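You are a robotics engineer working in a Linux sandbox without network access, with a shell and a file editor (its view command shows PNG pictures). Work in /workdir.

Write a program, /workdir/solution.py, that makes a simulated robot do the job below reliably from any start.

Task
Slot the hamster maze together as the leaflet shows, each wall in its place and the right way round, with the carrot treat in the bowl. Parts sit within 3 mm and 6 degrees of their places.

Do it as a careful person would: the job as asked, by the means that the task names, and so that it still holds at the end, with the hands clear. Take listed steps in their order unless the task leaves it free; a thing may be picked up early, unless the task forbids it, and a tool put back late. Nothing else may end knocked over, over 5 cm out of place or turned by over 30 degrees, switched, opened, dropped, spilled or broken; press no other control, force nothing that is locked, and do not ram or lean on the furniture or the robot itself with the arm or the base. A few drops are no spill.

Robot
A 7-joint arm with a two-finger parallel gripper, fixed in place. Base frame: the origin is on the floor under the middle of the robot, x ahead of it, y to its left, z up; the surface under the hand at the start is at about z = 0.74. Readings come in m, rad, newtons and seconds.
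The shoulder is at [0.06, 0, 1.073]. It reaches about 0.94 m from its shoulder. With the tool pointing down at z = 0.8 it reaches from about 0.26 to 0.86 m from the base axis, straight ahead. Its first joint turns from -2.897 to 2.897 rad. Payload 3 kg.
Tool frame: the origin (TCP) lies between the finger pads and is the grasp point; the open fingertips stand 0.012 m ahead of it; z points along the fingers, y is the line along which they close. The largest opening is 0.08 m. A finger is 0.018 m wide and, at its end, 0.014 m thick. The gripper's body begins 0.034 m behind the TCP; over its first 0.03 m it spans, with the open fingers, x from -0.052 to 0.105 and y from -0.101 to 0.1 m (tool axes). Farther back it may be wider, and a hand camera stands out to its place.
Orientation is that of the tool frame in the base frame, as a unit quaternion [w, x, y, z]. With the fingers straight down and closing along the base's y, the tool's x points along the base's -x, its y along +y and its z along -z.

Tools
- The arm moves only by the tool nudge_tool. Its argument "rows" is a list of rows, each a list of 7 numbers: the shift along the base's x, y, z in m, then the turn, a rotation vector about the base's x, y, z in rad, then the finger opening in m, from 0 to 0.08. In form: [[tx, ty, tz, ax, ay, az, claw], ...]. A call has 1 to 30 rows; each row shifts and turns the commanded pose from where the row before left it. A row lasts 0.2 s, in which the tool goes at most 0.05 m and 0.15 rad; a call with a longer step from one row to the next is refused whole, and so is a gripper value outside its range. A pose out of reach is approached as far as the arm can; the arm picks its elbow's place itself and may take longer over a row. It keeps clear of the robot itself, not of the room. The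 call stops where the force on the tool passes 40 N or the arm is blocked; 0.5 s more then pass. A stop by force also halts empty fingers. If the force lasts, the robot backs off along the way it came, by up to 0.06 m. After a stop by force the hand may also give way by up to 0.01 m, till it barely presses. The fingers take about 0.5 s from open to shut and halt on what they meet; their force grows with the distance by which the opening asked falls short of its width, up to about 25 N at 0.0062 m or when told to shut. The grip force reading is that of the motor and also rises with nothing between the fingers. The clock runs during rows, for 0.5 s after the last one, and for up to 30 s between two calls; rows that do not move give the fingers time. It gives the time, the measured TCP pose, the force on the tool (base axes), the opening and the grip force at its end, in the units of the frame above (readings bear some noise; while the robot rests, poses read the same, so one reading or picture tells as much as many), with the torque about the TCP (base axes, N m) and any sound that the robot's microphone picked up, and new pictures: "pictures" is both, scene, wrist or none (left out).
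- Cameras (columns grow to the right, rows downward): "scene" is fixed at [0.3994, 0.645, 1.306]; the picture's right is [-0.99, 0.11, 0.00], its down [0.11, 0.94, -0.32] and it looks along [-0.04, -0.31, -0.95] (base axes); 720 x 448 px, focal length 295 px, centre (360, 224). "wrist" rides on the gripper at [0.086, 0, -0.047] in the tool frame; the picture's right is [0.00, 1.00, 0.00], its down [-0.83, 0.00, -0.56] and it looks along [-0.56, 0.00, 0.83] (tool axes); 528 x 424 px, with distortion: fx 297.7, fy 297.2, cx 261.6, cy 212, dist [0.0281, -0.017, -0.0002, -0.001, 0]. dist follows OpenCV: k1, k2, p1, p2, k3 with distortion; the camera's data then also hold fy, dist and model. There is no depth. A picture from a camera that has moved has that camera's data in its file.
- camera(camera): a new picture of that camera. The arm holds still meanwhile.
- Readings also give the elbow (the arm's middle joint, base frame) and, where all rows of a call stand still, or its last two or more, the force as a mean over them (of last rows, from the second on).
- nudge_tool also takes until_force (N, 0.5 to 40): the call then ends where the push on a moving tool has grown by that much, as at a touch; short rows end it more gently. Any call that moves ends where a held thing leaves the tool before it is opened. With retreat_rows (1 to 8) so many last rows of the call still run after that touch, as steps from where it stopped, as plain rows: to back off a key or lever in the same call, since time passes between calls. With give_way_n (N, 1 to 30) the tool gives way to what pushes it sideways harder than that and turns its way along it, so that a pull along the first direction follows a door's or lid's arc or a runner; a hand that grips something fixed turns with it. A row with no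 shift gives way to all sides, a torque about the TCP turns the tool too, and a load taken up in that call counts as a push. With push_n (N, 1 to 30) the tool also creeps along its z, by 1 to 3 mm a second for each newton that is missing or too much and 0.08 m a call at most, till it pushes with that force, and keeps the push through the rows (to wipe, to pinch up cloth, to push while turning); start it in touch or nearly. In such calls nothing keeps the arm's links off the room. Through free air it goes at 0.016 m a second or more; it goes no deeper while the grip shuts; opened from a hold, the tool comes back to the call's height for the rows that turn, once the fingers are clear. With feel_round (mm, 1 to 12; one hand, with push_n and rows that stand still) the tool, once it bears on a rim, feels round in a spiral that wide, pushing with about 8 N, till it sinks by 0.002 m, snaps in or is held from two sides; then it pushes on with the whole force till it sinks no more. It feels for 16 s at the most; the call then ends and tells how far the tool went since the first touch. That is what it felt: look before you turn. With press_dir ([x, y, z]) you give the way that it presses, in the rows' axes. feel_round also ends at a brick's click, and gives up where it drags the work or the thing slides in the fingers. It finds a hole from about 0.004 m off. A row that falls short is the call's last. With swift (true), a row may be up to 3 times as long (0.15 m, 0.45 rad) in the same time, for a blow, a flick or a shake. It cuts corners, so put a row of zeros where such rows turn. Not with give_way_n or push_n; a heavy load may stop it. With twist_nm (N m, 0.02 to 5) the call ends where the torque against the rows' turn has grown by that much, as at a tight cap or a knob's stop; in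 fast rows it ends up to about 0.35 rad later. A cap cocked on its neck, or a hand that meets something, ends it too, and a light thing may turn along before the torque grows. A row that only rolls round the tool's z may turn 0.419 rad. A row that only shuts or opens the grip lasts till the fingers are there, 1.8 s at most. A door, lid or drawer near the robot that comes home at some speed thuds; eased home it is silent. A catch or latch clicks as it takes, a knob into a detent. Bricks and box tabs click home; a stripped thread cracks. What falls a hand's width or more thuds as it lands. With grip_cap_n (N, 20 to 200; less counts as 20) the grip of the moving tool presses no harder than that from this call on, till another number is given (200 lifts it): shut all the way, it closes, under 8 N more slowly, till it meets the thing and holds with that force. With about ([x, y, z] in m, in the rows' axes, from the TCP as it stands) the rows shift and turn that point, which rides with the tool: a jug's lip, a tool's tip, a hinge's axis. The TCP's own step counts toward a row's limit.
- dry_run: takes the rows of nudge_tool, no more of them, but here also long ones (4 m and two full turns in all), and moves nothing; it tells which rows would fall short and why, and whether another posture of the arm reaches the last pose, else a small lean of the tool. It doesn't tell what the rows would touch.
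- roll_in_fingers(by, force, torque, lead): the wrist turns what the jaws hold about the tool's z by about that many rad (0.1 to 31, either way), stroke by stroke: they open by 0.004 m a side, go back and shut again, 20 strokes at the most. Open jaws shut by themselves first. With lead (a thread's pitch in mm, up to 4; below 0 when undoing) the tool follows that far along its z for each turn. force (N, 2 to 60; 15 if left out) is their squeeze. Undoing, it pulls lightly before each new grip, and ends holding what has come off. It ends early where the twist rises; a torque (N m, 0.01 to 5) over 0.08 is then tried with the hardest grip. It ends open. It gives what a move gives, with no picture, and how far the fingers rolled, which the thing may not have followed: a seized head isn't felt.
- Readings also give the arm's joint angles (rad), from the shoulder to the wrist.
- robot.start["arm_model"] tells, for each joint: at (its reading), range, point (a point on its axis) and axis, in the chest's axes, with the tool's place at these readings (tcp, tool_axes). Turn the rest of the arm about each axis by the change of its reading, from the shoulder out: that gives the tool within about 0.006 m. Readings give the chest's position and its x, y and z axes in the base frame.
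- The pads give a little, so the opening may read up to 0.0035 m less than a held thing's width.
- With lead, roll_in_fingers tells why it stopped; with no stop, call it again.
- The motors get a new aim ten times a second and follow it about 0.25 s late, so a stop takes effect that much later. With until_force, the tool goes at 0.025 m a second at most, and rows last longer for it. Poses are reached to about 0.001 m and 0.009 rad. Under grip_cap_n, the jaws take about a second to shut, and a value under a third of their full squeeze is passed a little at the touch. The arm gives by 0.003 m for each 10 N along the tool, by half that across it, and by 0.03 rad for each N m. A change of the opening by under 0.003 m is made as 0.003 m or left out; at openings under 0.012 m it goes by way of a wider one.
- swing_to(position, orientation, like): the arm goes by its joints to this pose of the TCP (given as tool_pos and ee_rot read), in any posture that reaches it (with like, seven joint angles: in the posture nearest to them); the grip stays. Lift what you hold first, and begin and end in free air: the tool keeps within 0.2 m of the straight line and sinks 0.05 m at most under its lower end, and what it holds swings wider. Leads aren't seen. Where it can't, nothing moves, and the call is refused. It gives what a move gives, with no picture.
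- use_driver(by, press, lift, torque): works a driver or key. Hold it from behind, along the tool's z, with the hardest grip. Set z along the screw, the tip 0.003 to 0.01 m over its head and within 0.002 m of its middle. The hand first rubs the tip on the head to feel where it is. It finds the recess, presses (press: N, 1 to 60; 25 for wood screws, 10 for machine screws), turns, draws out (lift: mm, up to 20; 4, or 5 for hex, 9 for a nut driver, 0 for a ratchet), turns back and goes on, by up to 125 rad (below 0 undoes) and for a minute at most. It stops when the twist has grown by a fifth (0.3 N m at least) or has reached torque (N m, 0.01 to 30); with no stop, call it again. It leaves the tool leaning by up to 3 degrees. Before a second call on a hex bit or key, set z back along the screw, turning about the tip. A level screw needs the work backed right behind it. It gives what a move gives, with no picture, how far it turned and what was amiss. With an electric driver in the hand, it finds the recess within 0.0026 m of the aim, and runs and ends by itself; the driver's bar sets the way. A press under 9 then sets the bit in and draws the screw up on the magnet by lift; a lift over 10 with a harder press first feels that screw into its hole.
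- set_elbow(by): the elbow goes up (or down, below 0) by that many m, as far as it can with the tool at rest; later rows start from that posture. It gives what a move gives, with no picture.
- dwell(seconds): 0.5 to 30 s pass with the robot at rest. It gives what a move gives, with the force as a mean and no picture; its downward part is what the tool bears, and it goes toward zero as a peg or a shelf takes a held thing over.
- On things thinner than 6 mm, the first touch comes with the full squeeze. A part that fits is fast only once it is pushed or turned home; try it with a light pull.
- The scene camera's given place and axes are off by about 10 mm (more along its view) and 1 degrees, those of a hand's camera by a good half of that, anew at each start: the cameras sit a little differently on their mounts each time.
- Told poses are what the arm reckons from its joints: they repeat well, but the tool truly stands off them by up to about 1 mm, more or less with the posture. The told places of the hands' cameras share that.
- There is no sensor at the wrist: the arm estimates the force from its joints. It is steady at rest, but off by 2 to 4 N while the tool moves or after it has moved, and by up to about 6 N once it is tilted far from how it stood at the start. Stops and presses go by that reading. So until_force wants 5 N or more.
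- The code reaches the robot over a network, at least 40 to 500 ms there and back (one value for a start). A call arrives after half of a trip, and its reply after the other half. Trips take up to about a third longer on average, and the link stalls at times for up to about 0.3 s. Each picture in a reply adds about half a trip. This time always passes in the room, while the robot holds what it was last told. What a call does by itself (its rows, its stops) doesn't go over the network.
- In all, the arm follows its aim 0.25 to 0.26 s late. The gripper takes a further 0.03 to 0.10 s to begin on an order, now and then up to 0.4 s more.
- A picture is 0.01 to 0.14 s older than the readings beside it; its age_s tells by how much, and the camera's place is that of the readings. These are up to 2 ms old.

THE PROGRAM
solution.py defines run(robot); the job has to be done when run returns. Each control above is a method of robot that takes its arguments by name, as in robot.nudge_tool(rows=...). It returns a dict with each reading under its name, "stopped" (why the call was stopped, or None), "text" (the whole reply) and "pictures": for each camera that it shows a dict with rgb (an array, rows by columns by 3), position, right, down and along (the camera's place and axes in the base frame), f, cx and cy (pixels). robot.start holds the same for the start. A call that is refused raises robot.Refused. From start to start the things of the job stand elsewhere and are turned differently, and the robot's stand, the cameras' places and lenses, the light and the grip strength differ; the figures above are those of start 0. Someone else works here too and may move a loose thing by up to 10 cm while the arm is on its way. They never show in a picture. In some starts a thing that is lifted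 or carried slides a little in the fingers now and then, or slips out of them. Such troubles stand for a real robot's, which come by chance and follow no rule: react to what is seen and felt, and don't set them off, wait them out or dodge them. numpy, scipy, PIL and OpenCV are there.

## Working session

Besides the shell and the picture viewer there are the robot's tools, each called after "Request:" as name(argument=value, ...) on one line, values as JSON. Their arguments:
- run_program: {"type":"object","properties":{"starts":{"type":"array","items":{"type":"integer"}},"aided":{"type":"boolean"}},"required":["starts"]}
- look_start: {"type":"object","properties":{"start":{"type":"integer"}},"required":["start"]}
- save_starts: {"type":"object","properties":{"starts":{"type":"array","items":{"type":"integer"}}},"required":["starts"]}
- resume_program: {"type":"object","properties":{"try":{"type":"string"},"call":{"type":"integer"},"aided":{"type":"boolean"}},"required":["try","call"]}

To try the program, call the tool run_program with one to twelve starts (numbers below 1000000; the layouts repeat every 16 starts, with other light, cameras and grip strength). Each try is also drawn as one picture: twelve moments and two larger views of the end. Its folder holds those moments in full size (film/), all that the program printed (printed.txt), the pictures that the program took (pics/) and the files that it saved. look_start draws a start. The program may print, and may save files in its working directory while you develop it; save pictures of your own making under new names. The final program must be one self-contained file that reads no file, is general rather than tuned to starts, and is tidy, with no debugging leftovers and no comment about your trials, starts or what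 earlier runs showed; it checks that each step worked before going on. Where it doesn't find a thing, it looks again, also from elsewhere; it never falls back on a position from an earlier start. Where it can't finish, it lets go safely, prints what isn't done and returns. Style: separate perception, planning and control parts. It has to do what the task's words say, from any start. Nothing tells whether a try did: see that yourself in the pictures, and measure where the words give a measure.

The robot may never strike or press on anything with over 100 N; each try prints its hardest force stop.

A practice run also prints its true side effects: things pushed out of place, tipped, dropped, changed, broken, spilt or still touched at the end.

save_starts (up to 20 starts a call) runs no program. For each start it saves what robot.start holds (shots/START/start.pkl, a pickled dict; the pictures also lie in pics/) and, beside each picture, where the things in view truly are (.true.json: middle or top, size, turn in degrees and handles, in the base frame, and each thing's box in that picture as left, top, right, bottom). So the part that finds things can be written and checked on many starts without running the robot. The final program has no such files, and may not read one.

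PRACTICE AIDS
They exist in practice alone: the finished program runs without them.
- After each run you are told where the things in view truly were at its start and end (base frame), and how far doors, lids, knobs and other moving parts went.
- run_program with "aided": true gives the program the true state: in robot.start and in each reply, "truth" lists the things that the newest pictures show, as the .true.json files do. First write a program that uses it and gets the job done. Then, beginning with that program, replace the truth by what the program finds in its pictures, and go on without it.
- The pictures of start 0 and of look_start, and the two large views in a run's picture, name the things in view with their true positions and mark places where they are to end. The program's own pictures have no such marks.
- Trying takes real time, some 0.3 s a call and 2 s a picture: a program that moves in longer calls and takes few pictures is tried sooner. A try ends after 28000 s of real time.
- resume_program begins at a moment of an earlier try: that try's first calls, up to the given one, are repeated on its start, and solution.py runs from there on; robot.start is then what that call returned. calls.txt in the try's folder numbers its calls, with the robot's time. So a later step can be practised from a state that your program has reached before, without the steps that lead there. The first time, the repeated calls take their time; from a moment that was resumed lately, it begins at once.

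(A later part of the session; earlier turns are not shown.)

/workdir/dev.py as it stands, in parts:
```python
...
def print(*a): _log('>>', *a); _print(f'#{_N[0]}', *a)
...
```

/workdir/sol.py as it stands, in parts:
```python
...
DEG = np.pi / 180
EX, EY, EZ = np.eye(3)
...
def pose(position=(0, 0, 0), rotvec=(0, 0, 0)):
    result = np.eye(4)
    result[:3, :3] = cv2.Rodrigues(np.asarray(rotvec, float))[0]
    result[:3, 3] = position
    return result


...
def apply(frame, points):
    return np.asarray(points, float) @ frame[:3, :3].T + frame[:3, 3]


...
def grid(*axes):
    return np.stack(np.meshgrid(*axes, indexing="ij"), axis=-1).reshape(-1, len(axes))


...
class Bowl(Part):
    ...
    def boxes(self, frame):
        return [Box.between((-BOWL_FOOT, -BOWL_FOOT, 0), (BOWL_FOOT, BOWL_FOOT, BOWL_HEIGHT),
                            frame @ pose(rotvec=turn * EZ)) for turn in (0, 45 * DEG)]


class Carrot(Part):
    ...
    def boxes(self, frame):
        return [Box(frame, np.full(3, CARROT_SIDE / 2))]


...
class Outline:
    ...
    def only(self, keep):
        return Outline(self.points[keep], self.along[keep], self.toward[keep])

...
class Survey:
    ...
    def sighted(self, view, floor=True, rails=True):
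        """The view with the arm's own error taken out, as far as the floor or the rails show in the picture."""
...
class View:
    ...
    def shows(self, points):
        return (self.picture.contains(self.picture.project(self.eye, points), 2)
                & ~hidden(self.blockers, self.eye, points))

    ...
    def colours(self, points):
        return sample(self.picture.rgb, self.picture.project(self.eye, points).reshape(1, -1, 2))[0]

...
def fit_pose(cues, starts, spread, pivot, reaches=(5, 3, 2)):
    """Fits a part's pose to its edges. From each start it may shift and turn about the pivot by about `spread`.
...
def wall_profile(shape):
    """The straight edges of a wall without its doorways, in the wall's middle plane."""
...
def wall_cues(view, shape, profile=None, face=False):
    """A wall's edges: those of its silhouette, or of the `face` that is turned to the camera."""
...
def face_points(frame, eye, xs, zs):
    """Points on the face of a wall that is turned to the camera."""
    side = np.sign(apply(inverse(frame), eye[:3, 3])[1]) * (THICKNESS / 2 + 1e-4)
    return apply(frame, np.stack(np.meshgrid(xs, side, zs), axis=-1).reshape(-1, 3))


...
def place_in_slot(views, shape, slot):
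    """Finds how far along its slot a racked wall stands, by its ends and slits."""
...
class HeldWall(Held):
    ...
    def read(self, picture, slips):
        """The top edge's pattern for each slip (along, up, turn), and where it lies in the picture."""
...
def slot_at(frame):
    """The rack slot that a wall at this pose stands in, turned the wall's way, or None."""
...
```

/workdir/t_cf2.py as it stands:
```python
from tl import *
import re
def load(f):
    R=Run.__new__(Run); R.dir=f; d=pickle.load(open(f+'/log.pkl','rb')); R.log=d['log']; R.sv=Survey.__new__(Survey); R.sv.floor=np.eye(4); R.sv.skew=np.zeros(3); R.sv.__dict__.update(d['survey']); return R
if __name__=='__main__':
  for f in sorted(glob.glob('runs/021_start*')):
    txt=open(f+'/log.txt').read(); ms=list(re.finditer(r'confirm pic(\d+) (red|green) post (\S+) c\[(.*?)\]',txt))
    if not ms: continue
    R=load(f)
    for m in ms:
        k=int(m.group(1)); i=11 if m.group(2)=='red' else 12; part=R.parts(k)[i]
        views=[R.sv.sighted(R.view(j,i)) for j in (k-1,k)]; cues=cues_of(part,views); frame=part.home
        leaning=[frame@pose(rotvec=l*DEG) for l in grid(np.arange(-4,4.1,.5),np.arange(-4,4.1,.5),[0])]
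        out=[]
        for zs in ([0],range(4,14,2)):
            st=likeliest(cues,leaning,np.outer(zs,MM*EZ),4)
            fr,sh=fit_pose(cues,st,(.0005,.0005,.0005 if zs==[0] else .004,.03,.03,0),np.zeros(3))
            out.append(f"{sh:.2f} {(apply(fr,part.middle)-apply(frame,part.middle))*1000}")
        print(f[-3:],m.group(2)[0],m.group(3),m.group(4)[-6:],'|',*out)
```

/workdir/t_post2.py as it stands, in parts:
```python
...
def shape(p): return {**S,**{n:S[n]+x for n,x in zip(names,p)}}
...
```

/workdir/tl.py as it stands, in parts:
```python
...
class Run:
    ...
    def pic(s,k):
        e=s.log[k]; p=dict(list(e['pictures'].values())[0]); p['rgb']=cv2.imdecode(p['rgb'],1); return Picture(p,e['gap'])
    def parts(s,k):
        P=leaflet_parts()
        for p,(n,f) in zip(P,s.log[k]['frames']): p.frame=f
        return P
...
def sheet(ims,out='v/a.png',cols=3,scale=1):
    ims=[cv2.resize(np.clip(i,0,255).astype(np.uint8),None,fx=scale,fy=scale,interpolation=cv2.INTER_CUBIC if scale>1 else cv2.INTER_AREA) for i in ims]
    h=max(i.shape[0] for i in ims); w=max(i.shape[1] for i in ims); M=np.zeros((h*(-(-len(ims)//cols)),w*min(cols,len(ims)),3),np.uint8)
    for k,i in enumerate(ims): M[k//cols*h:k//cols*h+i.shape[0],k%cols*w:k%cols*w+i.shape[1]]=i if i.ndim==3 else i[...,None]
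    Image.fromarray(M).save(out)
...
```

```bash
cd /workdir; cat src/20_kit.py; cat dev.py
```

```text
# ----------------------------------------------------------------------------------------------
# The kit and the hand
# ----------------------------------------------------------------------------------------------

TABLE_HEIGHT, TABLE_EDGE_Y = 0.74, -0.24
TABLE_Z, BOARD_Z, SEAT_Z, RAIL_Z = -0.025, -0.016, -0.012, -0.002
FLOOR_HALF = (0.141, 0.121)
BOARD_LOW, BOARD_HIGH = (-0.440, -0.179), (0.400, 0.151)
GROOVE_Y = (-0.079, -0.019, 0.041, 0.101)
GROOVE_HALF = (0.1333, 0.0022)
RAIL_SIDES = (0.0022, 0.0082)
BOWL_SEAT, BOWL_SEAT_RADIUS = (0.090, -0.049), 0.0153
POST_HOLES, POST_HOLE_RADIUS = {"green": (-0.126, -0.109), "red": (0.090, -0.109)}, 0.0042

MOUNT = np.array([[0, -0.8270, -0.5622, 0.0858],
                  [1, 0, 0, 0],
                  [0, -0.5622, 0.8270, -0.0478],
                  [0, 0, 0, 1]])
FINGERTIP, FINGER_HALF, WIDE_OPEN, LOOSE = 0.012, 0.009, 0.079, 0.009
PAD_THICKNESS, PAD_END = 0.0093, 0.0089


def finger_boxes(tool, gap, margin=0.0):
    """The fingers, which widen from their pads toward the hand."""
    boxes = []
    for side in (-1, 1):
        for outer, half_width, back, front in ((0.015, FINGER_HALF, -0.008, FINGERTIP), (0.021, 0.0105, -0.018, -0.008),
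                                               (0.028, 0.0105, -0.045, -0.018)):
            boxes.append(Box.between((-half_width - margin, side * (gap / 2 - margin), back - margin),
                                     (half_width + margin, side * (gap / 2 + outer + margin), front + margin), tool))
    return boxes


THICKNESS, DOOR_HALF = 0.004, 0.02
BOWL_RADIUS, BOWL_BORE, BOWL_FOOT, BOWL_HEIGHT = 0.017, 0.0138, 0.015, 0.027
CARROT_SIDE = 0.015
POST_HEIGHT, POST_RADIUS, POST_HEAD_RADIUS, POST_HEAD_SPAN = 0.121, 0.004, 0.008, (0.100, 0.112)
POST_HEAD_Z, POST_NECK_Z = np.mean(POST_HEAD_SPAN), 0.0897

# Each paint as the logarithms of red to green and of blue to green.
PAINTS = {"blue": (-0.74, 0.51), "green": (-0.72, -0.67), "brown": (0.29, -0.66), "yellow": (0.35, -2.1),
          "white": (0.07, -0.13), "pink": (0.5, 0.02), "red": (1.6, -0.3)}
SHAFT_HUE = (0.4, -0.65)


@dataclass(frozen=True)
class WallShape:
    """A wall's own frame: origin in the middle of its lower edge, x along it, z up."""
    half: float
    height: float
    slots: tuple
    slot_span: tuple
    bays: tuple
    door_height: float
    rail_half: float


LONG = WallShape(half=0.133, height=0.082, slots=(-0.12, -0.06, 0.0, 0.06, 0.12), slot_span=(0.042, 0.082),
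                 bays=(-0.09, -0.03, 0.03, 0.09), door_height=0.050, rail_half=0.125)
CROSS = WallShape(half=0.103, height=0.070, slots=(-0.09, -0.03, 0.03, 0.09), slot_span=(0.0, 0.030),
                  bays=(-0.06, 0.0, 0.06), door_height=0.038, rail_half=0.100)
RACKS = {LONG: [pose((-0.303, y, BOARD_Z)) for y in (-0.039, 0.011, 0.061, 0.111)],
         CROSS: [pose((x, 0.016, BOARD_Z), 90 * DEG * EZ) for x in (0.185, 0.230, 0.275, 0.320, 0.365)]}
POST_STANDS = [pose((x, -0.109, BOARD_Z)) for x in (-0.360, -0.300)]


class Part:
    """A loose part. All its poses are in the board frame.

    `home` is where it belongs and `entry` how far it travels down into that place. `frame` is where it was last
    seen, or None while it is lost, and `rest` the place in a rack or stand that it came from. `middle` is a point
    in its own frame. Fingers that hold it are at most about `width` and at least `least_gap` apart, and it may
    slide down in them by about `sag`. `aims` are the offsets (mm along and across the jaws) at which it is offered
    to its place, one after the other.
    """

    entry, sag = -SEAT_Z, 0.003
    aims = (0, 0), (0, 0), (0, 0.7), (0, -0.7), (1, 0), (-1, 0)

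    def __init__(self, name, home):
        self.name, self.home = name, home
        self.frame = self.rest = None


class Bowl(Part):
    width, least_gap, middle = 2 * BOWL_RADIUS, 0.017, EZ * BOWL_HEIGHT / 2

    def boxes(self, frame):
        return [Box.between((-BOWL_FOOT, -BOWL_FOOT, 0), (BOWL_FOOT, BOWL_FOOT, BOWL_HEIGHT),
                            frame @ pose(rotvec=turn * EZ)) for turn in (0, 45 * DEG)]


class Carrot(Part):
    width, least_gap, middle, entry = CARROT_SIDE, 0.0075, np.zeros(3), 0.006

    def boxes(self, frame):
        return [Box(frame, np.full(3, CARROT_SIDE / 2))]


class Post(Part):
    width, least_gap, middle, sag = 2 * POST_HEAD_RADIUS, 0.004, EZ * POST_HEIGHT / 2, 0.018
    aims = (0, 0), (1.2, 0), (-1.2, 0), (2.2, 0), (0.6, 0.9), (0.6, -0.9), (-2.2, 0), (3.3, 0), (-3.3, 0)

    def __init__(self, colour):
        super().__init__(f"{colour} post", pose((*POST_HOLES[colour], SEAT_Z)))
        self.colour = colour

    def boxes(self, frame):
        neck = POST_HEAD_SPAN[0]
        return [Box.between((-r, -r, low), (r, r, high), frame)
                for r, low, high in ((POST_RADIUS, 0, neck), (POST_HEAD_RADIUS, neck, POST_HEIGHT))]


class Wall(Part):
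    width, least_gap, sag = THICKNESS, 0.002, 0.04

    def __init__(self, colour, shape, line, doors=()):
        """`line` counts the grooves from the posts' side, or the long walls' slots from the left."""
        home = (pose((0, GROOVE_Y[line], SEAT_Z)) if shape is LONG else
                pose((LONG.slots[line], np.mean(GROOVE_Y), 0), 90 * DEG * EZ))
        super().__init__(f"{colour} {'long' if shape is LONG else 'cross'} wall", home)
        self.colour, self.shape, self.middle = colour, shape, EZ * shape.height / 2
        self.entry = -SEAT_Z if shape is LONG else SEAT_Z + LONG.height
        self.doors = np.array([bay in doors for bay in range(len(shape.bays))])
        self.symmetric = np.array_equal(self.doors, self.doors[::-1])

    def boxes(self, frame):
        return [wall_box(self.shape, frame)]

    def in_doorway(self, points, margin=0.0):
        beside = np.abs(points[..., :1] - np.array(self.shape.bays)[self.doors])
        return np.any(beside < DOOR_HALF + margin, axis=-1) & (points[..., 2] < self.shape.door_height + margin)


def wall_box(shape, frame, margin=0.0):
    return Box.between((-shape.half - margin, -THICKNESS / 2 - margin, 0),
                       (shape.half + margin, THICKNESS / 2 + margin, shape.height + margin), frame)


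def leaflet_parts():
    """The parts in the order of the leaflet's steps 2 to 7."""
    return [Bowl("bowl", pose((*BOWL_SEAT, SEAT_Z))),
            Carrot("carrot", pose((*BOWL_SEAT, SEAT_Z + BOWL_HEIGHT + 0.002))),
            Wall("blue", LONG, 2, (0, 2)), Wall("brown", LONG, 3),
            Wall("green", LONG, 0, (0,)), Wall("yellow", LONG, 1, (1, 3)),
            Wall("white", CROSS, 2, (0, 2)), Wall("red", CROSS, 1, (0, 1, 2)), Wall("brown", CROSS, 0),
            Wall("brown", CROSS, 4), Wall("pink", CROSS, 3, (1, 2)),
            Post("red"), Post("green")]


def fixed_boxes():
    """The table, the board, the maze floor, the racks' rails and the posts' stands."""
    boxes = [Box.between((-0.7, TABLE_EDGE_Y, -0.1), (0.7, 0.5, TABLE_Z)),
             Box.between((*BOARD_LOW, -0.1), (*BOARD_HIGH, BOARD_Z)),
             Box.between((-FLOOR_HALF[0], -FLOOR_HALF[1], -0.1), (*FLOOR_HALF, 0))]
    across, height = RAIL_SIDES[1], RAIL_Z - BOARD_Z
    boxes += [Box.between((-shape.rail_half, -across, 0), (shape.rail_half, across, height), frame)
              for shape, frames in RACKS.items() for frame in frames]
    return boxes + [Box.between((-0.010, -0.010, 0), (0.010, 0.010, height), frame) for frame in POST_STANDS]


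def ground_level(point):
    if np.all(np.abs(point[:2]) < FLOOR_HALF):
        return 0.0
    return BOARD_Z if np.all((point[:2] > BOARD_LOW) & (point[:2] < BOARD_HIGH)) else TABLE_Z


def on_table(point):
    return abs(point[0]) < 0.6 and TABLE_EDGE_Y - 0.02 < point[1] < 0.25


def tilt(frame):
    return np.arccos(np.clip(frame[2, 2], -1, 1))




# ---- development log (not part of the final program)
import pickle as _pickle, time as _time, base64 as _b64, traceback as _tb
np.set_printoptions(precision=1, suppress=True, linewidth=190)
_BEFORE = [None]; _LAST = [0]; _STATE = {}; _RESUME = None; _LOG = []; _JOB = [None]; _N = [0]; _TXT = []; _TRUTH = {}; _SUM = []
_print = print
def _log(*a): _TXT.append(' '.join(str(x) for x in a))
def print(*a): _log('>>', *a); _print(f'#{_N[0]}', *a)
def _r(T, ref=None):
    d, r = difference(T, np.eye(4) if ref is None else ref); return f"{d*1000} {r/DEG}"
def _truth(part):
    arm = _JOB[0].arm; reply = arm.robot.last
    c = [t for t in reply.get('truth') or [] if all(w in t['name'] for w in part.name.split()) and 'centre' in t]
    if not c or part.frame is None: return ''
    ref = apply(part.frame, part.middle)
    t = min(c, key=lambda t: np.linalg.norm(apply(inverse(arm.frame), t['centre']) - ref))
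    return f"TRUE c{apply(inverse(arm.frame), t['centre'])*1000} yaw {t['yaw']-np.arctan2(arm.frame[1,0],arm.frame[0,0])/DEG:.0f} tilt {t['tilt']} z{(np.array(t['foot_top_z'])-.765)*1000}"
def _p(part, frame=None):
    frame = part.frame if frame is None else frame
    if frame is None: return 'None'
    return f"c{apply(frame, part.middle)*1000} yaw {np.arctan2(frame[1,0],frame[0,0])/DEG:.1f} roll {np.arctan2(frame[2,1],frame[2,2])/DEG:.1f} pitch {-np.arcsin(frame[2,0])/DEG:.1f}"
class _Robot:
    def __init__(self, robot):
        self._r = robot; self.start = robot.start; self.last = {}; self.Refused = robot.Refused
        if _RESUME: self.start = {**_pickle.loads(_b64.b64decode(_RESUME))['start'], **robot.start}
    def __getattr__(self, name):
        f = getattr(self._r, name)
        def call(**k):
            job = _JOB[0]
            _STATE[_N[0]] = dict(frames=[(p.frame, p.rest, p in job.done) for p in job.parts], held=job.held is not None, floor=job.survey and job.survey.floor, before=_BEFORE[0], board=job.arm.frame)
            rep = f(**k); _N[0] += 1
            if name == 'camera':
                self.last = rep
                d = {c: {**p, 'rgb': cv2.imencode('.png', np.asarray(p['rgb'], np.uint8))[1]} for c, p in rep['pictures'].items()}
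                _LOG.append(dict(n=_N[0], pictures=d, truth=rep.get('truth'), gap=job.arm.gap, held=job.held and (job.held.part.name, job.held.in_hand), frames=[(p.name, p.frame) for p in job.parts], floor=job.survey and job.survey.floor, board=job.arm.frame))
                _LAST[0] = len(_LOG) - 1
            elif name != 'dry_run':
                A = job.arm; T = inverse(A.frame) @ turned(tool_pose(rep), A.skew)
                extra = [l[:100] for l in rep['text'].split('\n') if 'sound' in l or 'hear' in l or 'reach' in l]
                _log(f"   #{_N[0]} {name[:5]} t{rep['clock']:.0f} at{T[:3,3]*1000} off{_r(T, A.aim)} F{A.frame[:3,:3].T@rep['contact_force']} gap {rep['finger_gap']*1000:.1f} q3 {rep['joint angles'][2]:.2f} w{rep['joint angles'][4]:.1f},{rep['joint angles'][5]:.1f}", ('TOUCH' if 'changed by as much' in (rep['stopped'] or '') else (rep['stopped'] or '').replace('stopped in ','')[:45]), *extra)
            return rep
        return call
def _wrap(cls, name, after=None, before=None):
    f = cls[name] if isinstance(cls, dict) else getattr(cls, name)
    def g(self, *a, **k):
        if before: before(self, *a, **k)
        r = f(self, *a, **k)
        if after: after(self, r, *a, **k)
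        return r
    if isinstance(cls, dict): cls[name] = g
    else: setattr(cls, name, g)
def _after_measure(self, r, view): _log(f"  pic{len(_LOG)-1} measure {r} slid {_r(self.in_hand, self.gripped)}")
_wrap(HeldRound, 'measure', _after_measure); _wrap(HeldWall, 'measure', _after_measure)
_wrap(Job, 'sight_load', lambda self, r: _log('  sight', _p(self.held.part), _truth(self.held.part)))
def _before_fit(self, part, *a): _log(f'== {part.name} (call {_N[0]})'); _SUM.append(_N[0])
_wrap(Job, 'overview', lambda self, r, *a: _log(f' overview pics {len(_LOG)-2} {len(_LOG)-1}'))
_wrap(Job, 'fit', before=_before_fit)
_wrap(Job, 'take', before=lambda self, part, hold: _log(f" take {_p(part)} hold {hold[:3,3]*1000} lean {np.arcsin(-hold[2,0])/DEG:.0f}", _truth(part)))
_wrap(Job, 'find', lambda self, r, part: _log(f" found pic{len(_LOG)-1} {_p(part)}", _truth(part)))
_wrap(globals(), 'confirm', lambda part, r, *a: _log(f" confirm pic{len(_LOG)-1} {part.name} {r[1]:.2f} {_p(part, r[0])}", _truth(part)))
for _f in ('locate_bowl', 'locate_carrot', 'locate_post'):
    _wrap(globals(), _f, lambda part, r, *a: _log(f" locate pic{len(_LOG)-1} {r[1]:.2f} {_p(part, r[0])}"))
_wrap(globals(), 'carrot_in_bowl', lambda part, r, *a: _log(f" carrot in bowl pic{len(_LOG)-1} {r}", _truth(part)))
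_wrap(Job, 'find_maze_floor', lambda self, r: _log('board', _r(self.survey.board), 'quality', round(self.survey.quality, 2), 'mount', _r(self.survey.mount, MOUNT), 'skew', np.round(self.survey.skew / DEG, 2).tolist()))
_wrap(Job, 'read_rack', lambda self, r, shape: _log('rack', [(w.colour, np.round(w.frame[:2, 3] * 1000, 1).tolist(), round(np.arctan2(w.frame[1,0], w.frame[0,0]) / DEG)) for w in self.walls(shape)]))
def _init(self, r, robot):
    _JOB[0] = self
    if _RESUME:
        st = _pickle.loads(_b64.b64decode(_RESUME)); _N[0] = st['call']
        self.survey = Survey.__new__(Survey); self.survey.skew = np.zeros(3); self.survey.__dict__.update(st['survey']); self.arm.skew = self.survey.skew; self.set_board(self.survey.board)
        for p, (f, rest, d) in zip(self.parts, st['frames']):
            p.frame, p.rest = f, rest
            if d: self.done.append(p)
        self.prepare = lambda: None
        if st.get('before'):
            k = next(k for k, p in enumerate(self.parts) if p not in self.done); w = self.parts[k]; w.rest = st['before']['frames'][k][0]
            pics = [Picture({**l['pictures']['wrist'], 'rgb': cv2.imdecode(l['pictures']['wrist']['rgb'], 1)}, l['gap']) for l in st['before']['logs']]
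            self.before = {w.shape: [self.survey.view(p, self.others(w)) for p in pics]}
_wrap(Job, '__init__', _init)
_wrap(Survey, 'slid_to', lambda self, r, views, last, o: r is last or _log(' ' + o.__name__[:5], 'moved', _r(r)))
_wrap(globals(), 'place_in_slot', lambda views, r, *a: _log(f" in slot pic{len(_LOG)-1} {r[:3,3]*1000}"))
_wrap(Job, 'rises', lambda self, r, goal: _log('  rises', r * 1000))
_wrap(Job, 'press_home', lambda self, r, wall: _log(' pressed', _p(wall)))
_wrap(Job, 'rack', before=lambda self: _log(' rack'))
_run = run
def run(robot):
    t0 = _time.time()
    try: _run(_Robot(robot))
    except Exception: print(_tb.format_exc()[-700:])
    finally:
        sv = _JOB[0].survey
        _pickle.dump(dict(start={k: _JOB[0].start[k] for k in ('arm_model', 'chest position')}, log=_LOG, state=_STATE, survey=sv and dict(board=sv.board, mount=sv.mount, skew=sv.skew, edge_bias=sv.edge_bias)), open('log.pkl', 'wb'))
        open('log.txt', 'w').write('\n'.join(_TXT) + '\n')
        _print('calls', np.diff(_SUM + [_N[0]]).tolist(), 'pics', len(_LOG), 'real', round(_time.time() - t0))
_wrap(Job, 'rake', lambda self, r, part, plan: _log(' raked', _p(part)), before=lambda self, part, plan: _log(' rake', _p(part)))
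_wrap(globals(), 'search_wall', lambda w, r, *a: _log(f' search pic{len(_LOG)-1} {_p(w, r)}'))
_wrap(globals(), 'locate_wall', lambda w, r, *a: _log(f' locate pic{len(_LOG)-1} {r[1]:.2f} {_p(w, r[0])}'))
_wrap(Job, 'pinch', before=lambda self, wall, tool, o, hold: _log(' pinch', _p(wall), _truth(wall), f"hold{hold[:3,3]*1000} roll {np.arccos(-tool[2,2])/DEG:.0f}"))
_wrap(Job, 'lay_on_trestle', before=lambda self, wall, t, h, w, p: _log(' trestle', _r(t), f"hold{h[:3,3]*1000} width {w*1000:.0f} tilt {np.arccos(min(1,abs(h[1,2])))/DEG:.0f} to {_p(wall, p)}"))
_wrap(globals(), 'way_up', lambda t, r, *a: r.any() and _log(' aside', r * 1000))
_wrap(Job, 'shove', before=lambda self, wall, a, b, end: _log(' shove', _p(wall), 'to', _p(wall, end), 'tool', _r(a)))
```

```bash
cd /workdir; python - <<'E'
from tl import *
R=Run('054_start196'); sheet([R.pic(k).rgb for k in (100,101,104,105,106,107,108,109)],'v/a.png',cols=4,scale=.75)
R=Run('054_start203'); sheet([R.pic(k).rgb for k in (75,76,78,79,82)],'v/b.png',cols=3,scale=.9)
E
sed -n 245,262p runs/054_start203/log.txt | cut -c1-150
```

```text
   #210 nudge t375 at[-59.   12.3  49.9] off[0.2 0.4 5.1] [-0.1  0.1  0. ] F[-0.1  0.6  1.6] gap 4.0 q3 0.39 w-0.4,0.6 TOUCH
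  pic74 measure True slid [-1.2  0.   0.3] [ 0. -0.  0.]
  sight c[-59.3  12.9  34.8] yaw 90.0 roll 0.1 pitch -0.4 
  rises [-0.9  0.5]
   #212 nudge t376 at[-59.7  11.6  50.1] off[-0.7 -0.7  0.2] [ 0.1 -0.  -0. ] F[0.6 0.6 0.2] gap 13.0 q3 0.39 w-0.4,0.6 
   #213 nudge t378 at[-59.3  12.4  89. ] off[-0.3  0.1 -0.9] [-0. -0.  0.] F[ 0.1 -0.1 -1.4] gap 13.0 q3 0.43 w-0.3,0.6 
   #214 nudge t382 at[214.9 -68.1 300.7] off[-1.2 -0.2  0.1] [ 0.1 -0.1  0.1] F[ 0.1  0.2 -1.5] gap 13.0 q3 0.41 w0.1,1.4 
   #216 nudge t385 at[ 40.4  38.  308.4] off[-1.1 -0.1 -0.2] [-0.1 -0.2  0.3] F[ 1.3 -0.8 -1. ] gap 13.0 q3 0.45 w-0.5,1.7 
 overview pics 75 76
 confirm pic76 red cross wall 0.71 c[-59.7  12.1  34.9] yaw 90.0 roll 0.9 pitch 0.0 
== brown cross wall (call 217)
 take c[365.   16.1  19. ] yaw 90.0 roll 0.0 pitch -0.0 hold [ 0.  0. 50.] lean -0 
   #218 nudge t390 at[363.8  16.   75.7] off[-1.2 -0.1 -0.3] [-0.2 -0.2 -0.4] F[ 0.   0.4 -0.3] gap 24.0 q3 0.38 w-0.4,1.0 
   #219 nudge t392 at[364.1  16.2  33.9] off[-0.9  0.1 -0.1] [-0.2 -0.2 -0.4] F[-0.   0.6  0.5] gap 24.0 q3 0.36 w-0.4,0.9 
   #220 nudge t393 at[364.8  16.1  34.1] off[-0.2  0.   0.1] [-0.  -0.4  0.1] F[2.1 0.1 0. ] gap 4.0 q3 0.36 w-0.4,0.9 
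   #222 nudge t395 at[363.3  15.7  48.7] off[-1.7 -0.4 -0.3] [-0.2 -0.2  0.1] F[ 0.6 -0.3 -1.5] gap 4.0 q3 0.37 w-0.4,0.9 
   #223 nudge t396 at[349.   15.4 175.4] off[469.    4.1   5.2] [-0.1 -0.3 -0. ] F[-0.6 -0.1 -0.8] gap 0.0 q3 0.41 w-0.3,1.1 row 6: the held thing lef
>> brown cross wall: it slipped out of the fingers
```

View /workdir/v/a.png

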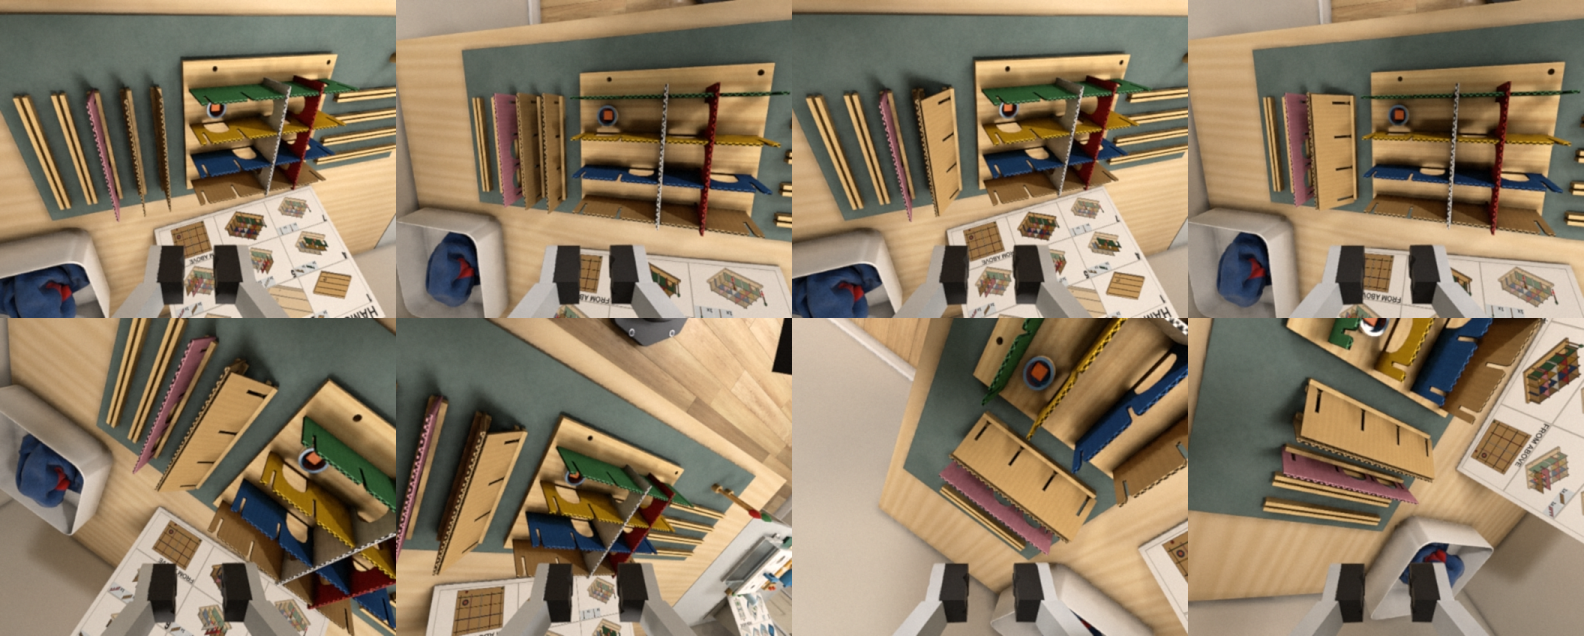

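View /workdir/v/b.png

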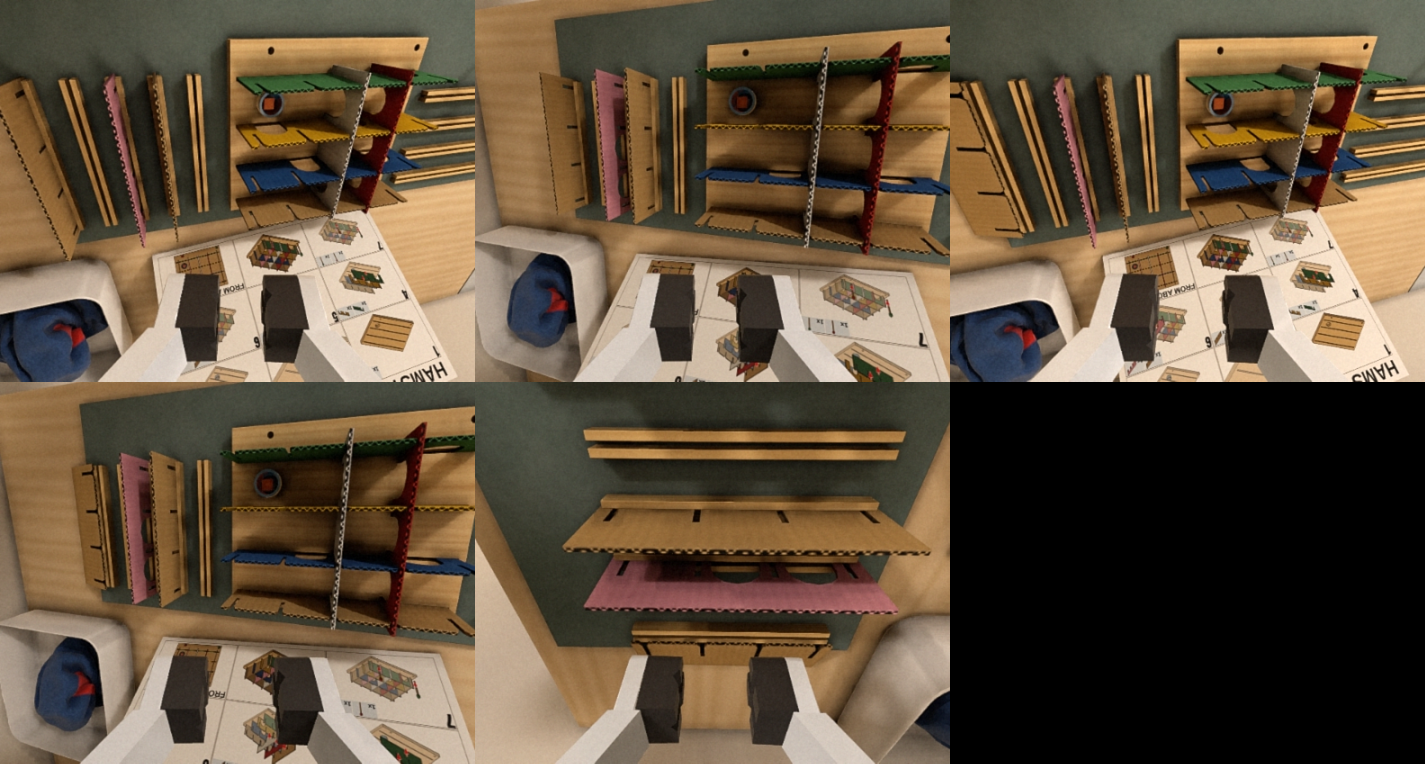

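```bash
cd /workdir
cat > t_fw.py <<'E'
from t_cf2 import *
import os
def cases():
    out=[]
    for f in sorted(glob.glob('runs/0[2-9]*_start*')):
        if not os.path.exists(f+'/log.pkl') or not os.path.exists(f+'/log.txt'): continue
        L=open(f+'/log.txt').read().split('\n'); ov=None; before=None; i=0; name=None; lost=False
        for i,l in enumerate(L):
            if l.startswith('=='): name=l[3:].split(' (')[0]; lost=False; before=None
            if m:=re.match(r' overview pics (\d+) (\d+)',l):
                ov=int(m.group(1))
                if lost and before is not None and 'wall' in name:
                    nxt=[x for x in L[i+1:i+60] if re.match(r' (search|locate|found|in slot|take|pinch|shove|trestle)|>>',x)]
                    res=[]
                    for x in nxt:
                        res.append(x.strip())
                        if x.startswith((' found','>>')): break
                    out.append((f,name,before,ov,res)); lost=False; before=None
            if l.startswith(' take') and ov is not None: before=ov
            if l.startswith('>>') and 'wall' in l: lost=True
            if l.startswith(' rack'): lost=False
    return out
if __name__=='__main__':
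    for f,n,b,o,res in cases(): print(f[5:],n[:-5],b,o,'|',[r[:22] for r in res if r.startswith('locate')][-1:], res[-1][:75] if res else '')
E
python t_fw.py | grep -v "054_start203.* [89][0-9] \|054_start203.* 1[0-9][0-9] "; cat dev_drop.py; sed -n 1,200p src/10_base.py | grep -n "class Box" -A45
```

```text
def _drop_build(self):
    self.prepare()
    part = next(p for p in self.parts if p not in self.done)
    if part.frame is None: self.find(part)
    for k, (x, y, z, rx, ry, rz) in enumerate(DROPS):
        frame = pose((x * MM, y * MM, z * MM), rz * DEG * EZ) @ pose(rotvec=np.array([rx, ry, 0]) * DEG)
        if isinstance(part, Wall): self.before = self.overview(part)
        c = [(cost, hold) for cost, hold in holds(part) if in_sight(part, hold)]
        goals = [frame @ pose(rotvec=t * DEG * EZ) for t in ((0,) if isinstance(part, Wall) else range(0, 360, 30))]
        plan = plan_carry(part, c, goals, self.obstacles(part), self.reach)
        if not plan: print('no plan for drop', k); continue
        try:
            self.take(part, plan[0]); self.travel(plan[1] @ inverse(self.held.in_hand))
            self.arm.opening = self.arm.gap + .02
            self.arm.move(rest=3)
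        except Trouble as t: print('drop:', t)
        self.held = None; part.frame = frame
        self.arm.move(at_height(self.arm.aim, max(self.arm.aim[2, 3], .17)))
        print(f'DROP {k} call {_N[0]} pic {len(_LOG)}')
        try: self.find(part)
        except Trouble as t: print(t); break
        print('found', _p(part), _truth(part))
        ok = self.fit(part)
        print('fit', ok, _truth(part))
        if not ok: break
Job.build = _drop_build
87:class Box:
88-    frame: np.ndarray
89-    half: np.ndarray
90-
91-    @staticmethod
92-    def between(low, high, frame=np.eye(4)):
93-        low, high = np.asarray(low, float), np.asarray(high, float)
94-        return Box(frame @ pose((low + high) / 2), np.abs(high - low) / 2)
95-
96-    def distance(self, points):
97-        """Signed distance of the points from the box."""
98-        over = np.abs(apply(inverse(self.frame), points)) - self.half
99-        return np.linalg.norm(np.maximum(over, 0), axis=-1) + np.minimum(over.max(axis=-1), 0)
100-
101-    def entered(self, eye, points):
102-        """At what share of its length each sight line from the eye to a point enters the box; infinite if it misses."""
103-        back = inverse(self.frame)
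104-        eye = apply(back, eye)
105-        ray = apply(back, points) - eye + 1e-12
106-        a, b = (-self.half - eye) / ray, (self.half - eye) / ray
107-        enter, leave = np.minimum(a, b).max(axis=-1), np.maximum(a, b).min(axis=-1)
108-        return np.where((enter < leave) & (leave > 0), enter, np.inf)
109-
110-Traceback (most recent call last):
  File "/workdir/t_fw.py", line 24, in <module>
    for f,n,b,o,res in cases(): print(f[5:],n[:-5],b,o,'|',[r[:22] for r in res if r.startswith('locate')][-1:], res[-1][:75] if res else '')
                       ~~~~~^^
  File "/workdir/t_fw.py", line 12, in cases
    if lost and before is not None and 'wall' in name:
                                       ^^^^^^^^^^^^^^
TypeError: argument of type 'NoneType' is not iterable
```

```bash
cd /workdir; sed -i "s/i=0; name=None/i=0; name=''/" t_fw.py; python t_fw.py | grep -v "054_start203.* [89][0-9] [0-9]* |\|054_start203.* 1[0-9][0-9] |"; grep -l " search pic" runs/*/log.txt | tr '\n' ' '; sed -n 1,86p src/10_base.py | grep "^def \|^import\|^from"
```

```text
023_start102 blue long 11 49 | [] found pic50 c[-297.9  -39.    25. ] yaw 0.0 roll 0.0 pitch -0.0
024_start121 brown cross 79 82 | ['locate pic85 0.61 c[18'] found pic85 c[186.6  28.2   2.9] yaw 89.5 roll -91.8 pitch -0.3
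024_start123 green long 42 45 | ['locate pic48 0.71 c[-3'] found pic48 c[-314.4   53.1    0.3] yaw -0.4 roll -90.4 pitch -0.0
036_start28 blue long 22 24 | [] found pic28 c[-309.1  -39.    25. ] yaw 180.0 roll 0.0 pitch -0.0 TRUE c[-3
036_start28 blue long 27 29 | [] found pic33 c[-308.9  -39.    25. ] yaw 180.0 roll 0.0 pitch -0.0 TRUE c[-3
036_start28 blue long 32 34 | [] found pic38 c[-309.  -39.   25.] yaw 180.0 roll 0.0 pitch -0.0 TRUE c[-308.
036_start28 blue long 37 39 | [] found pic43 c[-308.9  -39.    25. ] yaw 180.0 roll 0.0 pitch -0.0 TRUE c[-3
036_start28 blue long 42 44 | [] found pic48 c[-308.8  -39.    25. ] yaw 180.0 roll 0.0 pitch -0.0 TRUE c[-3
036_start28 blue long 47 49 | [] found pic53 c[-308.7  -39.    25. ] yaw 180.0 roll 0.0 pitch -0.0 TRUE c[-3
036_start28 blue long 52 54 | [] found pic58 c[-308.8  -39.    25. ] yaw 180.0 roll 0.0 pitch -0.0 TRUE c[-3
036_start28 blue long 57 59 | [] found pic63 c[-308.9  -39.    25. ] yaw 180.0 roll 0.0 pitch -0.0 TRUE c[-3
040_start28 blue long 15 24 | ['locate pic30 0.48 c[-1'] found pic30 c[-115.4  -32.6   12.4] yaw -173.2 roll -105.8 pitch -1.7 TRUE 
041_start28 brown long 20 29 | ['locate pic35 0.77 c[-3'] found pic35 c[-301.5   14.8    0.1] yaw 0.9 roll -89.2 pitch 0.0 TRUE c[-30
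041_start28 green long 47 49 | [] found pic53 c[-303.1   11.    25. ] yaw 0.0 roll 0.0 pitch -0.0 TRUE c[-303
041_start28 green long 52 61 | ['locate pic67 0.91 c[-1'] found pic67 c[-190.3  -45.9    2.2] yaw 11.2 roll 90.2 pitch 0.0 TRUE c[-19
042_start127 pink cross 125 128 | [] found pic132 c[275.   18.5  19. ] yaw 90.0 roll 0.0 pitch -0.0
042_start130 blue long 27 30 | [] found pic34 c[-287.1  -39.    25. ] yaw 0.0 roll 0.0 pitch -0.0
042_start130 blue long 33 37 | ['locate pic40 0.67 c[-0'] found pic40 c[-0.2 88.2  1.8] yaw -1.3 roll -89.7 pitch -0.1
042_start130 blue long 66 75 | [] take c[-302.8   61.    25. ] yaw 0.0 roll 0.0 pitch -0.0 hold [ 0.  0. 62.]
043_start147 brown cross 80 83 | [] found pic87 c[230.   16.1  19. ] yaw 90.0 roll 0.0 pitch -0.0
043_start147 pink cross 93 96 | ['locate pic99 0.89 c[23'] found pic99 c[238.5  24.4   0.2] yaw 90.7 roll -90.1 pitch 0.0
044_start145 yellow long 61 64 | [] found pic68 c[-302.9   11.    25. ] yaw 0.0 roll 0.0 pitch -0.0
044_start145 red cross 82 84 | [] found pic88 c[320.  16.  19.] yaw 90.0 roll 0.0 pitch -0.0
044_start158 blue long 34 37 | ['locate pic40 0.79 c[-2'] found pic40 c[-296.6  -14.9   29.7] yaw -0.0 roll -37.4 pitch -0.1
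046_start170 brown cross 74 77 | ['locate pic80 0.85 c[32'] found pic80 c[329.   20.9   0.3] yaw -90.3 roll 90.0 pitch -0.1
053_start184 green long 50 53 | [] found pic57 c[-303.5   11.    25. ] yaw 0.0 roll 0.0 pitch -0.0
053_start184 brown cross 85 88 | [] found pic92 c[365.  -16.4  19. ] yaw 90.0 roll 0.0 pitch -0.0
053_start190 brown long 39 50 | [] found pic54 c[-305.2   61.    25. ] yaw 0.0 roll 0.0 pitch -0.0
053_start190 green long 66 75 | [] found pic79 c[-302.9   11.    25. ] yaw 0.0 roll 0.0 pitch -0.0
053_start190 green long 77 88 | [] found pic92 c[-304.9   11.    25. ] yaw 0.0 roll 0.0 pitch -0.0
053_start190 green long 90 100 | [] found pic104 c[-302.9   11.    25. ] yaw 0.0 roll 0.0 pitch -0.0
053_start190 green long 102 108 | [] found pic112 c[-308.4   11.    25. ] yaw 0.0 roll 0.0 pitch -0.0
053_start193 brown cross 83 86 | [] found pic90 c[230.   11.6  19. ] yaw 90.0 roll 0.0 pitch -0.0
054_start196 brown cross 100 104 | ['locate pic109 0.24 c[2'] >> brown cross wall: the brown cross wall was not found
054_start197 red cross 68 72 | ['locate pic75 0.72 c[-4'] found pic75 c[-40.5  -9.   72.2] yaw -60.1 roll -90.0 pitch 0.1
054_start199 green long 48 51 | [] found pic55 c[-311.3   11.    25. ] yaw 0.0 roll 0.0 pitch -0.0
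054_start201 brown long 38 41 | [] found pic45 c[-299.   61.   25.] yaw 0.0 roll 0.0 pitch -0.0
054_start201 red cross 85 87 | [] found pic91 c[320.  16.  19.] yaw 90.0 roll 0.0 pitch -0.0
054_start202 brown cross 79 82 | [] found pic86 c[365.   17.7  19. ] yaw 90.0 roll 0.0 pitch -0.0
054_start203 brown cross 75 78 | [] found pic82 c[365.   52.5  19. ] yaw 90.0 roll 0.0 pitch -0.0
runs/024_start118/log.txt runs/024_start121/log.txt runs/024_start123/log.txt runs/025_start123/log.txt runs/036_start28/log.txt runs/040_start28/log.txt runs/041_start28/log.txt runs/042_start130/log.txt runs/043_start147/log.txt runs/044_start158/log.txt runs/046_start170/log.txt runs/053_start190/log.txt runs/054_start196/log.txt runs/054_start197/log.txt from dataclasses import dataclass
from functools import cache, partial
from itertools import islice, pairwise, product
from typing import Callable
import cv2
import numpy as np
from scipy import ndimage
from scipy.optimize import least_squares, linear_sum_assignment, linprog
from scipy.spatial.transform import Rotation
def pose(position=(0, 0, 0), rotvec=(0, 0, 0)):
def inverse(frame):
def apply(frame, points):
def shifted(frame, shift):
def at_height(frame, z):
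def turned(frame, rotvec, about=None):
def difference(to, start):
def unit(vectors):
def grid(*axes):
def compass(count):
def axis_frame(origin, axis):
```

```bash
cd /workdir; cat > t_fw2.py <<'E'
from t_fw import *
import warnings; warnings.simplefilter('ignore')
def build():
    C=[]
    for f,n,b,o,res in cases():
        if '036_start28' in f and b>22: continue
        if '203' in f and b>75: continue
        if not res or res[-1].startswith('take'): continue
        R=load(f); i=[k for k,(nm,fr) in enumerate(R.log[o]['frames']) if fr is None and nm==n]
        if not i: continue
        i=i[0]; 
        if 'floor' not in R.log[o]: continue
        wall=R.parts(o)[i]; wall.rest=R.log[b+1]['frames'][i][1]
        if wall.rest is None: wall.rest=R.log[b+2]['frames'][i][1]
        if wall.rest is None: wall.rest=R.log[b+3]['frames'][i][1]
        before=[R.view(k,i) for k in (b,b+1)]; views=[R.sv.sighted(R.view(k,i)) for k in (o,o+1)]
        fallen=any(r.startswith('locate') for r in res) or '203' in f
        close=[]; truth=None
        if fallen:
            k=int(re.findall(r'pic(\d+)',[r for r in res if r.startswith(('locate','found'))][-1])[0])
            close=[R.sv.sighted(R.view(j,i)) for j in range(o+2,k+1)] if '203' not in f else []
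            truth=R.log[k+1]['frames'][i][1] if k+1<len(R.log) else None
        if '196' in f: truth=pose((.206,.019,.024),90*DEG*EZ)@pose(rotvec=38*DEG*EX)@pose(-wall.middle)
        if '203' in f: truth=pose((.406,.016,-.011),90*DEG*EZ)@pose(rotvec=100*DEG*EX)@pose(-wall.middle)
        others=[bx for j,p in enumerate(R.parts(o)) if j!=i and p.frame is not None for bx in p.boxes(p.frame)]
        C.append(dict(name=f[5:8]+'_'+f.split('start')[1]+' '+n[:-5]+f' {o}',wall=wall,before=before,views=views,fallen=fallen,close=close,truth=truth,others=others))
    return C
if __name__=='__main__':
    C=build(); pickle.dump(C,open('fw.pkl','wb')); print(len(C))
E
python t_fw2.py; cat > t_fw3.py <<'E'
from tl import *
C=pickle.load(open('fw.pkl','rb'))
for c in C:
    wall,views,before=c['wall'],c['views'],c['before']; shape=wall.shape; changes=[]
    if wall.rest is None: print(c['name'],'no rest'); continue
    for view, then in zip(views, before):
        points = face_points(wall.rest, view.eye, np.add.outer(shape.bays, np.arange(-0.024, 0.025, 0.004)).ravel(), np.linspace(shape.door_height + 0.004, shape.height - 0.004, 6))
        now, earlier = (np.log(np.maximum(each.colours(points), 0) + 10) - np.log(np.median(each.picture.rgb) + 10) for each in (view, then))
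        changes += list(np.abs(now - earlier).max(axis=1)[view.shows(points) & then.shows(points)])
    slot=slot_at(wall.rest); fr=place_in_slot(views,shape,slot)
    p=wall_profile(shape); top=p.only(p.along[:,2]<.5); vert=p.only((p.along[:,2]>.5)&(p.points[:,2]>.014))
    sh=[fit_pose([q for v in views for q in wall_cues(v,shape,o)],[fr],(.001,.0005,.0003,.03,.002,.002),np.zeros(3),(3,2))[1] for o in (p,top,vert)]
    # darkness of top edge
    d=[]
    for v in views:
        pts=apply(fr,grid(np.arange(-.09,.09,.001),[0],[shape.height])); g=np.log(v.colours(pts).sum(1)+20); d.append(np.std(g-ndimage.gaussian_filter1d(g,6)))
    print(f"{c['name']:28s} fallen {int(c['fallen'])} same {np.mean(np.array(changes)<.2):.2f} share",np.round(sh,2),np.round(d,3))
E
python t_fw3.py
```

```text
29
023_102 blue long 49         fallen 0 same 0.48 share [0.57 0.81 0.56] [0.13 0.14]
024_121 brown cross 82       fallen 1 same 0.00 share [0.27 0.37 0.22] [0.05 0.02]
024_123 green long 45        fallen 1 same 0.00 share [0.16 0.12 0.18] [0.25 0.17]
036_28 blue long 24          fallen 0 same 0.58 share [0.61 0.72 0.55] [0.54 0.62]
041_28 green long 49         fallen 0 same 0.66 share [0.69 0.41 0.78] [0.53 0.3 ]
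042_127 pink cross 128       fallen 0 same 0.92 share [0.68 0.83 0.66] [0.06 0.08]
042_130 blue long 30         fallen 0 same 0.50 share [0.59 0.58 0.59] [0.28 0.33]
042_130 blue long 37         fallen 1 same 0.00 share [0.33 0.51 0.28] [0.05 0.08]
043_147 brown cross 83       fallen 0 same 0.67 share [0.59 0.39 0.7 ] [ nan 0.43]
043_147 pink cross 96        fallen 1 same 0.01 share [0.49 0.79 0.39] [0.12 0.2 ]
044_145 yellow long 64       fallen 0 same 0.84 share [0.67 0.65 0.67] [0.2  0.14]
044_145 red cross 84         fallen 0 same 0.89 share [0.5  0.45 0.61] [0.2  0.13]
044_158 blue long 37         fallen 1 same 0.06 share [0.25 0.42 0.18] [0.22 0.09]
046_170 brown cross 77       fallen 1 same 0.00 share [0.25 0.41 0.22] [0.06 0.02]
053_184 green long 53        fallen 0 same 0.98 share [0.69 0.59 0.75] [0.31 0.44]
053_184 brown cross 88       fallen 0 same 0.90 share [0.66 0.8  0.76] [0.53 0.29]
053_190 brown long 50        fallen 0 same 0.89 share [0.69 0.61 0.77] [0.21 0.3 ]
053_190 green long 75        fallen 0 same 0.66 share [0.64 0.56 0.66] [0.39 0.24]
053_190 green long 88        fallen 0 same 0.57 share [0.7  0.76 0.69] [0.24 0.44]
053_190 green long 100       fallen 0 same 0.49 share [0.61 0.56 0.64] [0.39 0.2 ]
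053_190 green long 108       fallen 0 same 0.43 share [0.23 0.24 0.32] [0.18 0.16]
053_193 brown cross 86       fallen 0 same 0.53 share [0.59 0.44 0.72] [0.49 0.34]
054_196 brown cross 104      fallen 1 same 0.01 share [0.38 0.41 0.41] [0.06 0.27]
054_197 red cross 72         fallen 1 same 0.01 share [0.17 0.08 0.28] [0.04 0.11]
054_199 green long 51        fallen 0 same 0.81 share [0.72 0.55 0.73] [0.18 0.28]
054_201 brown long 41        fallen 0 same 0.93 share [0.68 0.5  0.77] [0.19 0.15]
054_201 red cross 87         fallen 0 same 0.96 share [0.5  0.51 0.6 ] [0.22 0.14]
054_202 brown cross 82       fallen 0 same 1.00 share [0.58 0.71 0.64] [0.18 0.08]
054_203 brown cross 78       fallen 1 same 0.81 share [0.23 0.15 0.26] [0.38 0.02]/workdir/t_fw3.py:16: RuntimeWarning: invalid value encountered in log
  pts=apply(fr,grid(np.arange(-.09,.09,.001),[0],[shape.height])); g=np.log(v.colours(pts).sum(1)+20); d.append(np.std(g-ndimage.gaussian_filter1d(g,6)))
```

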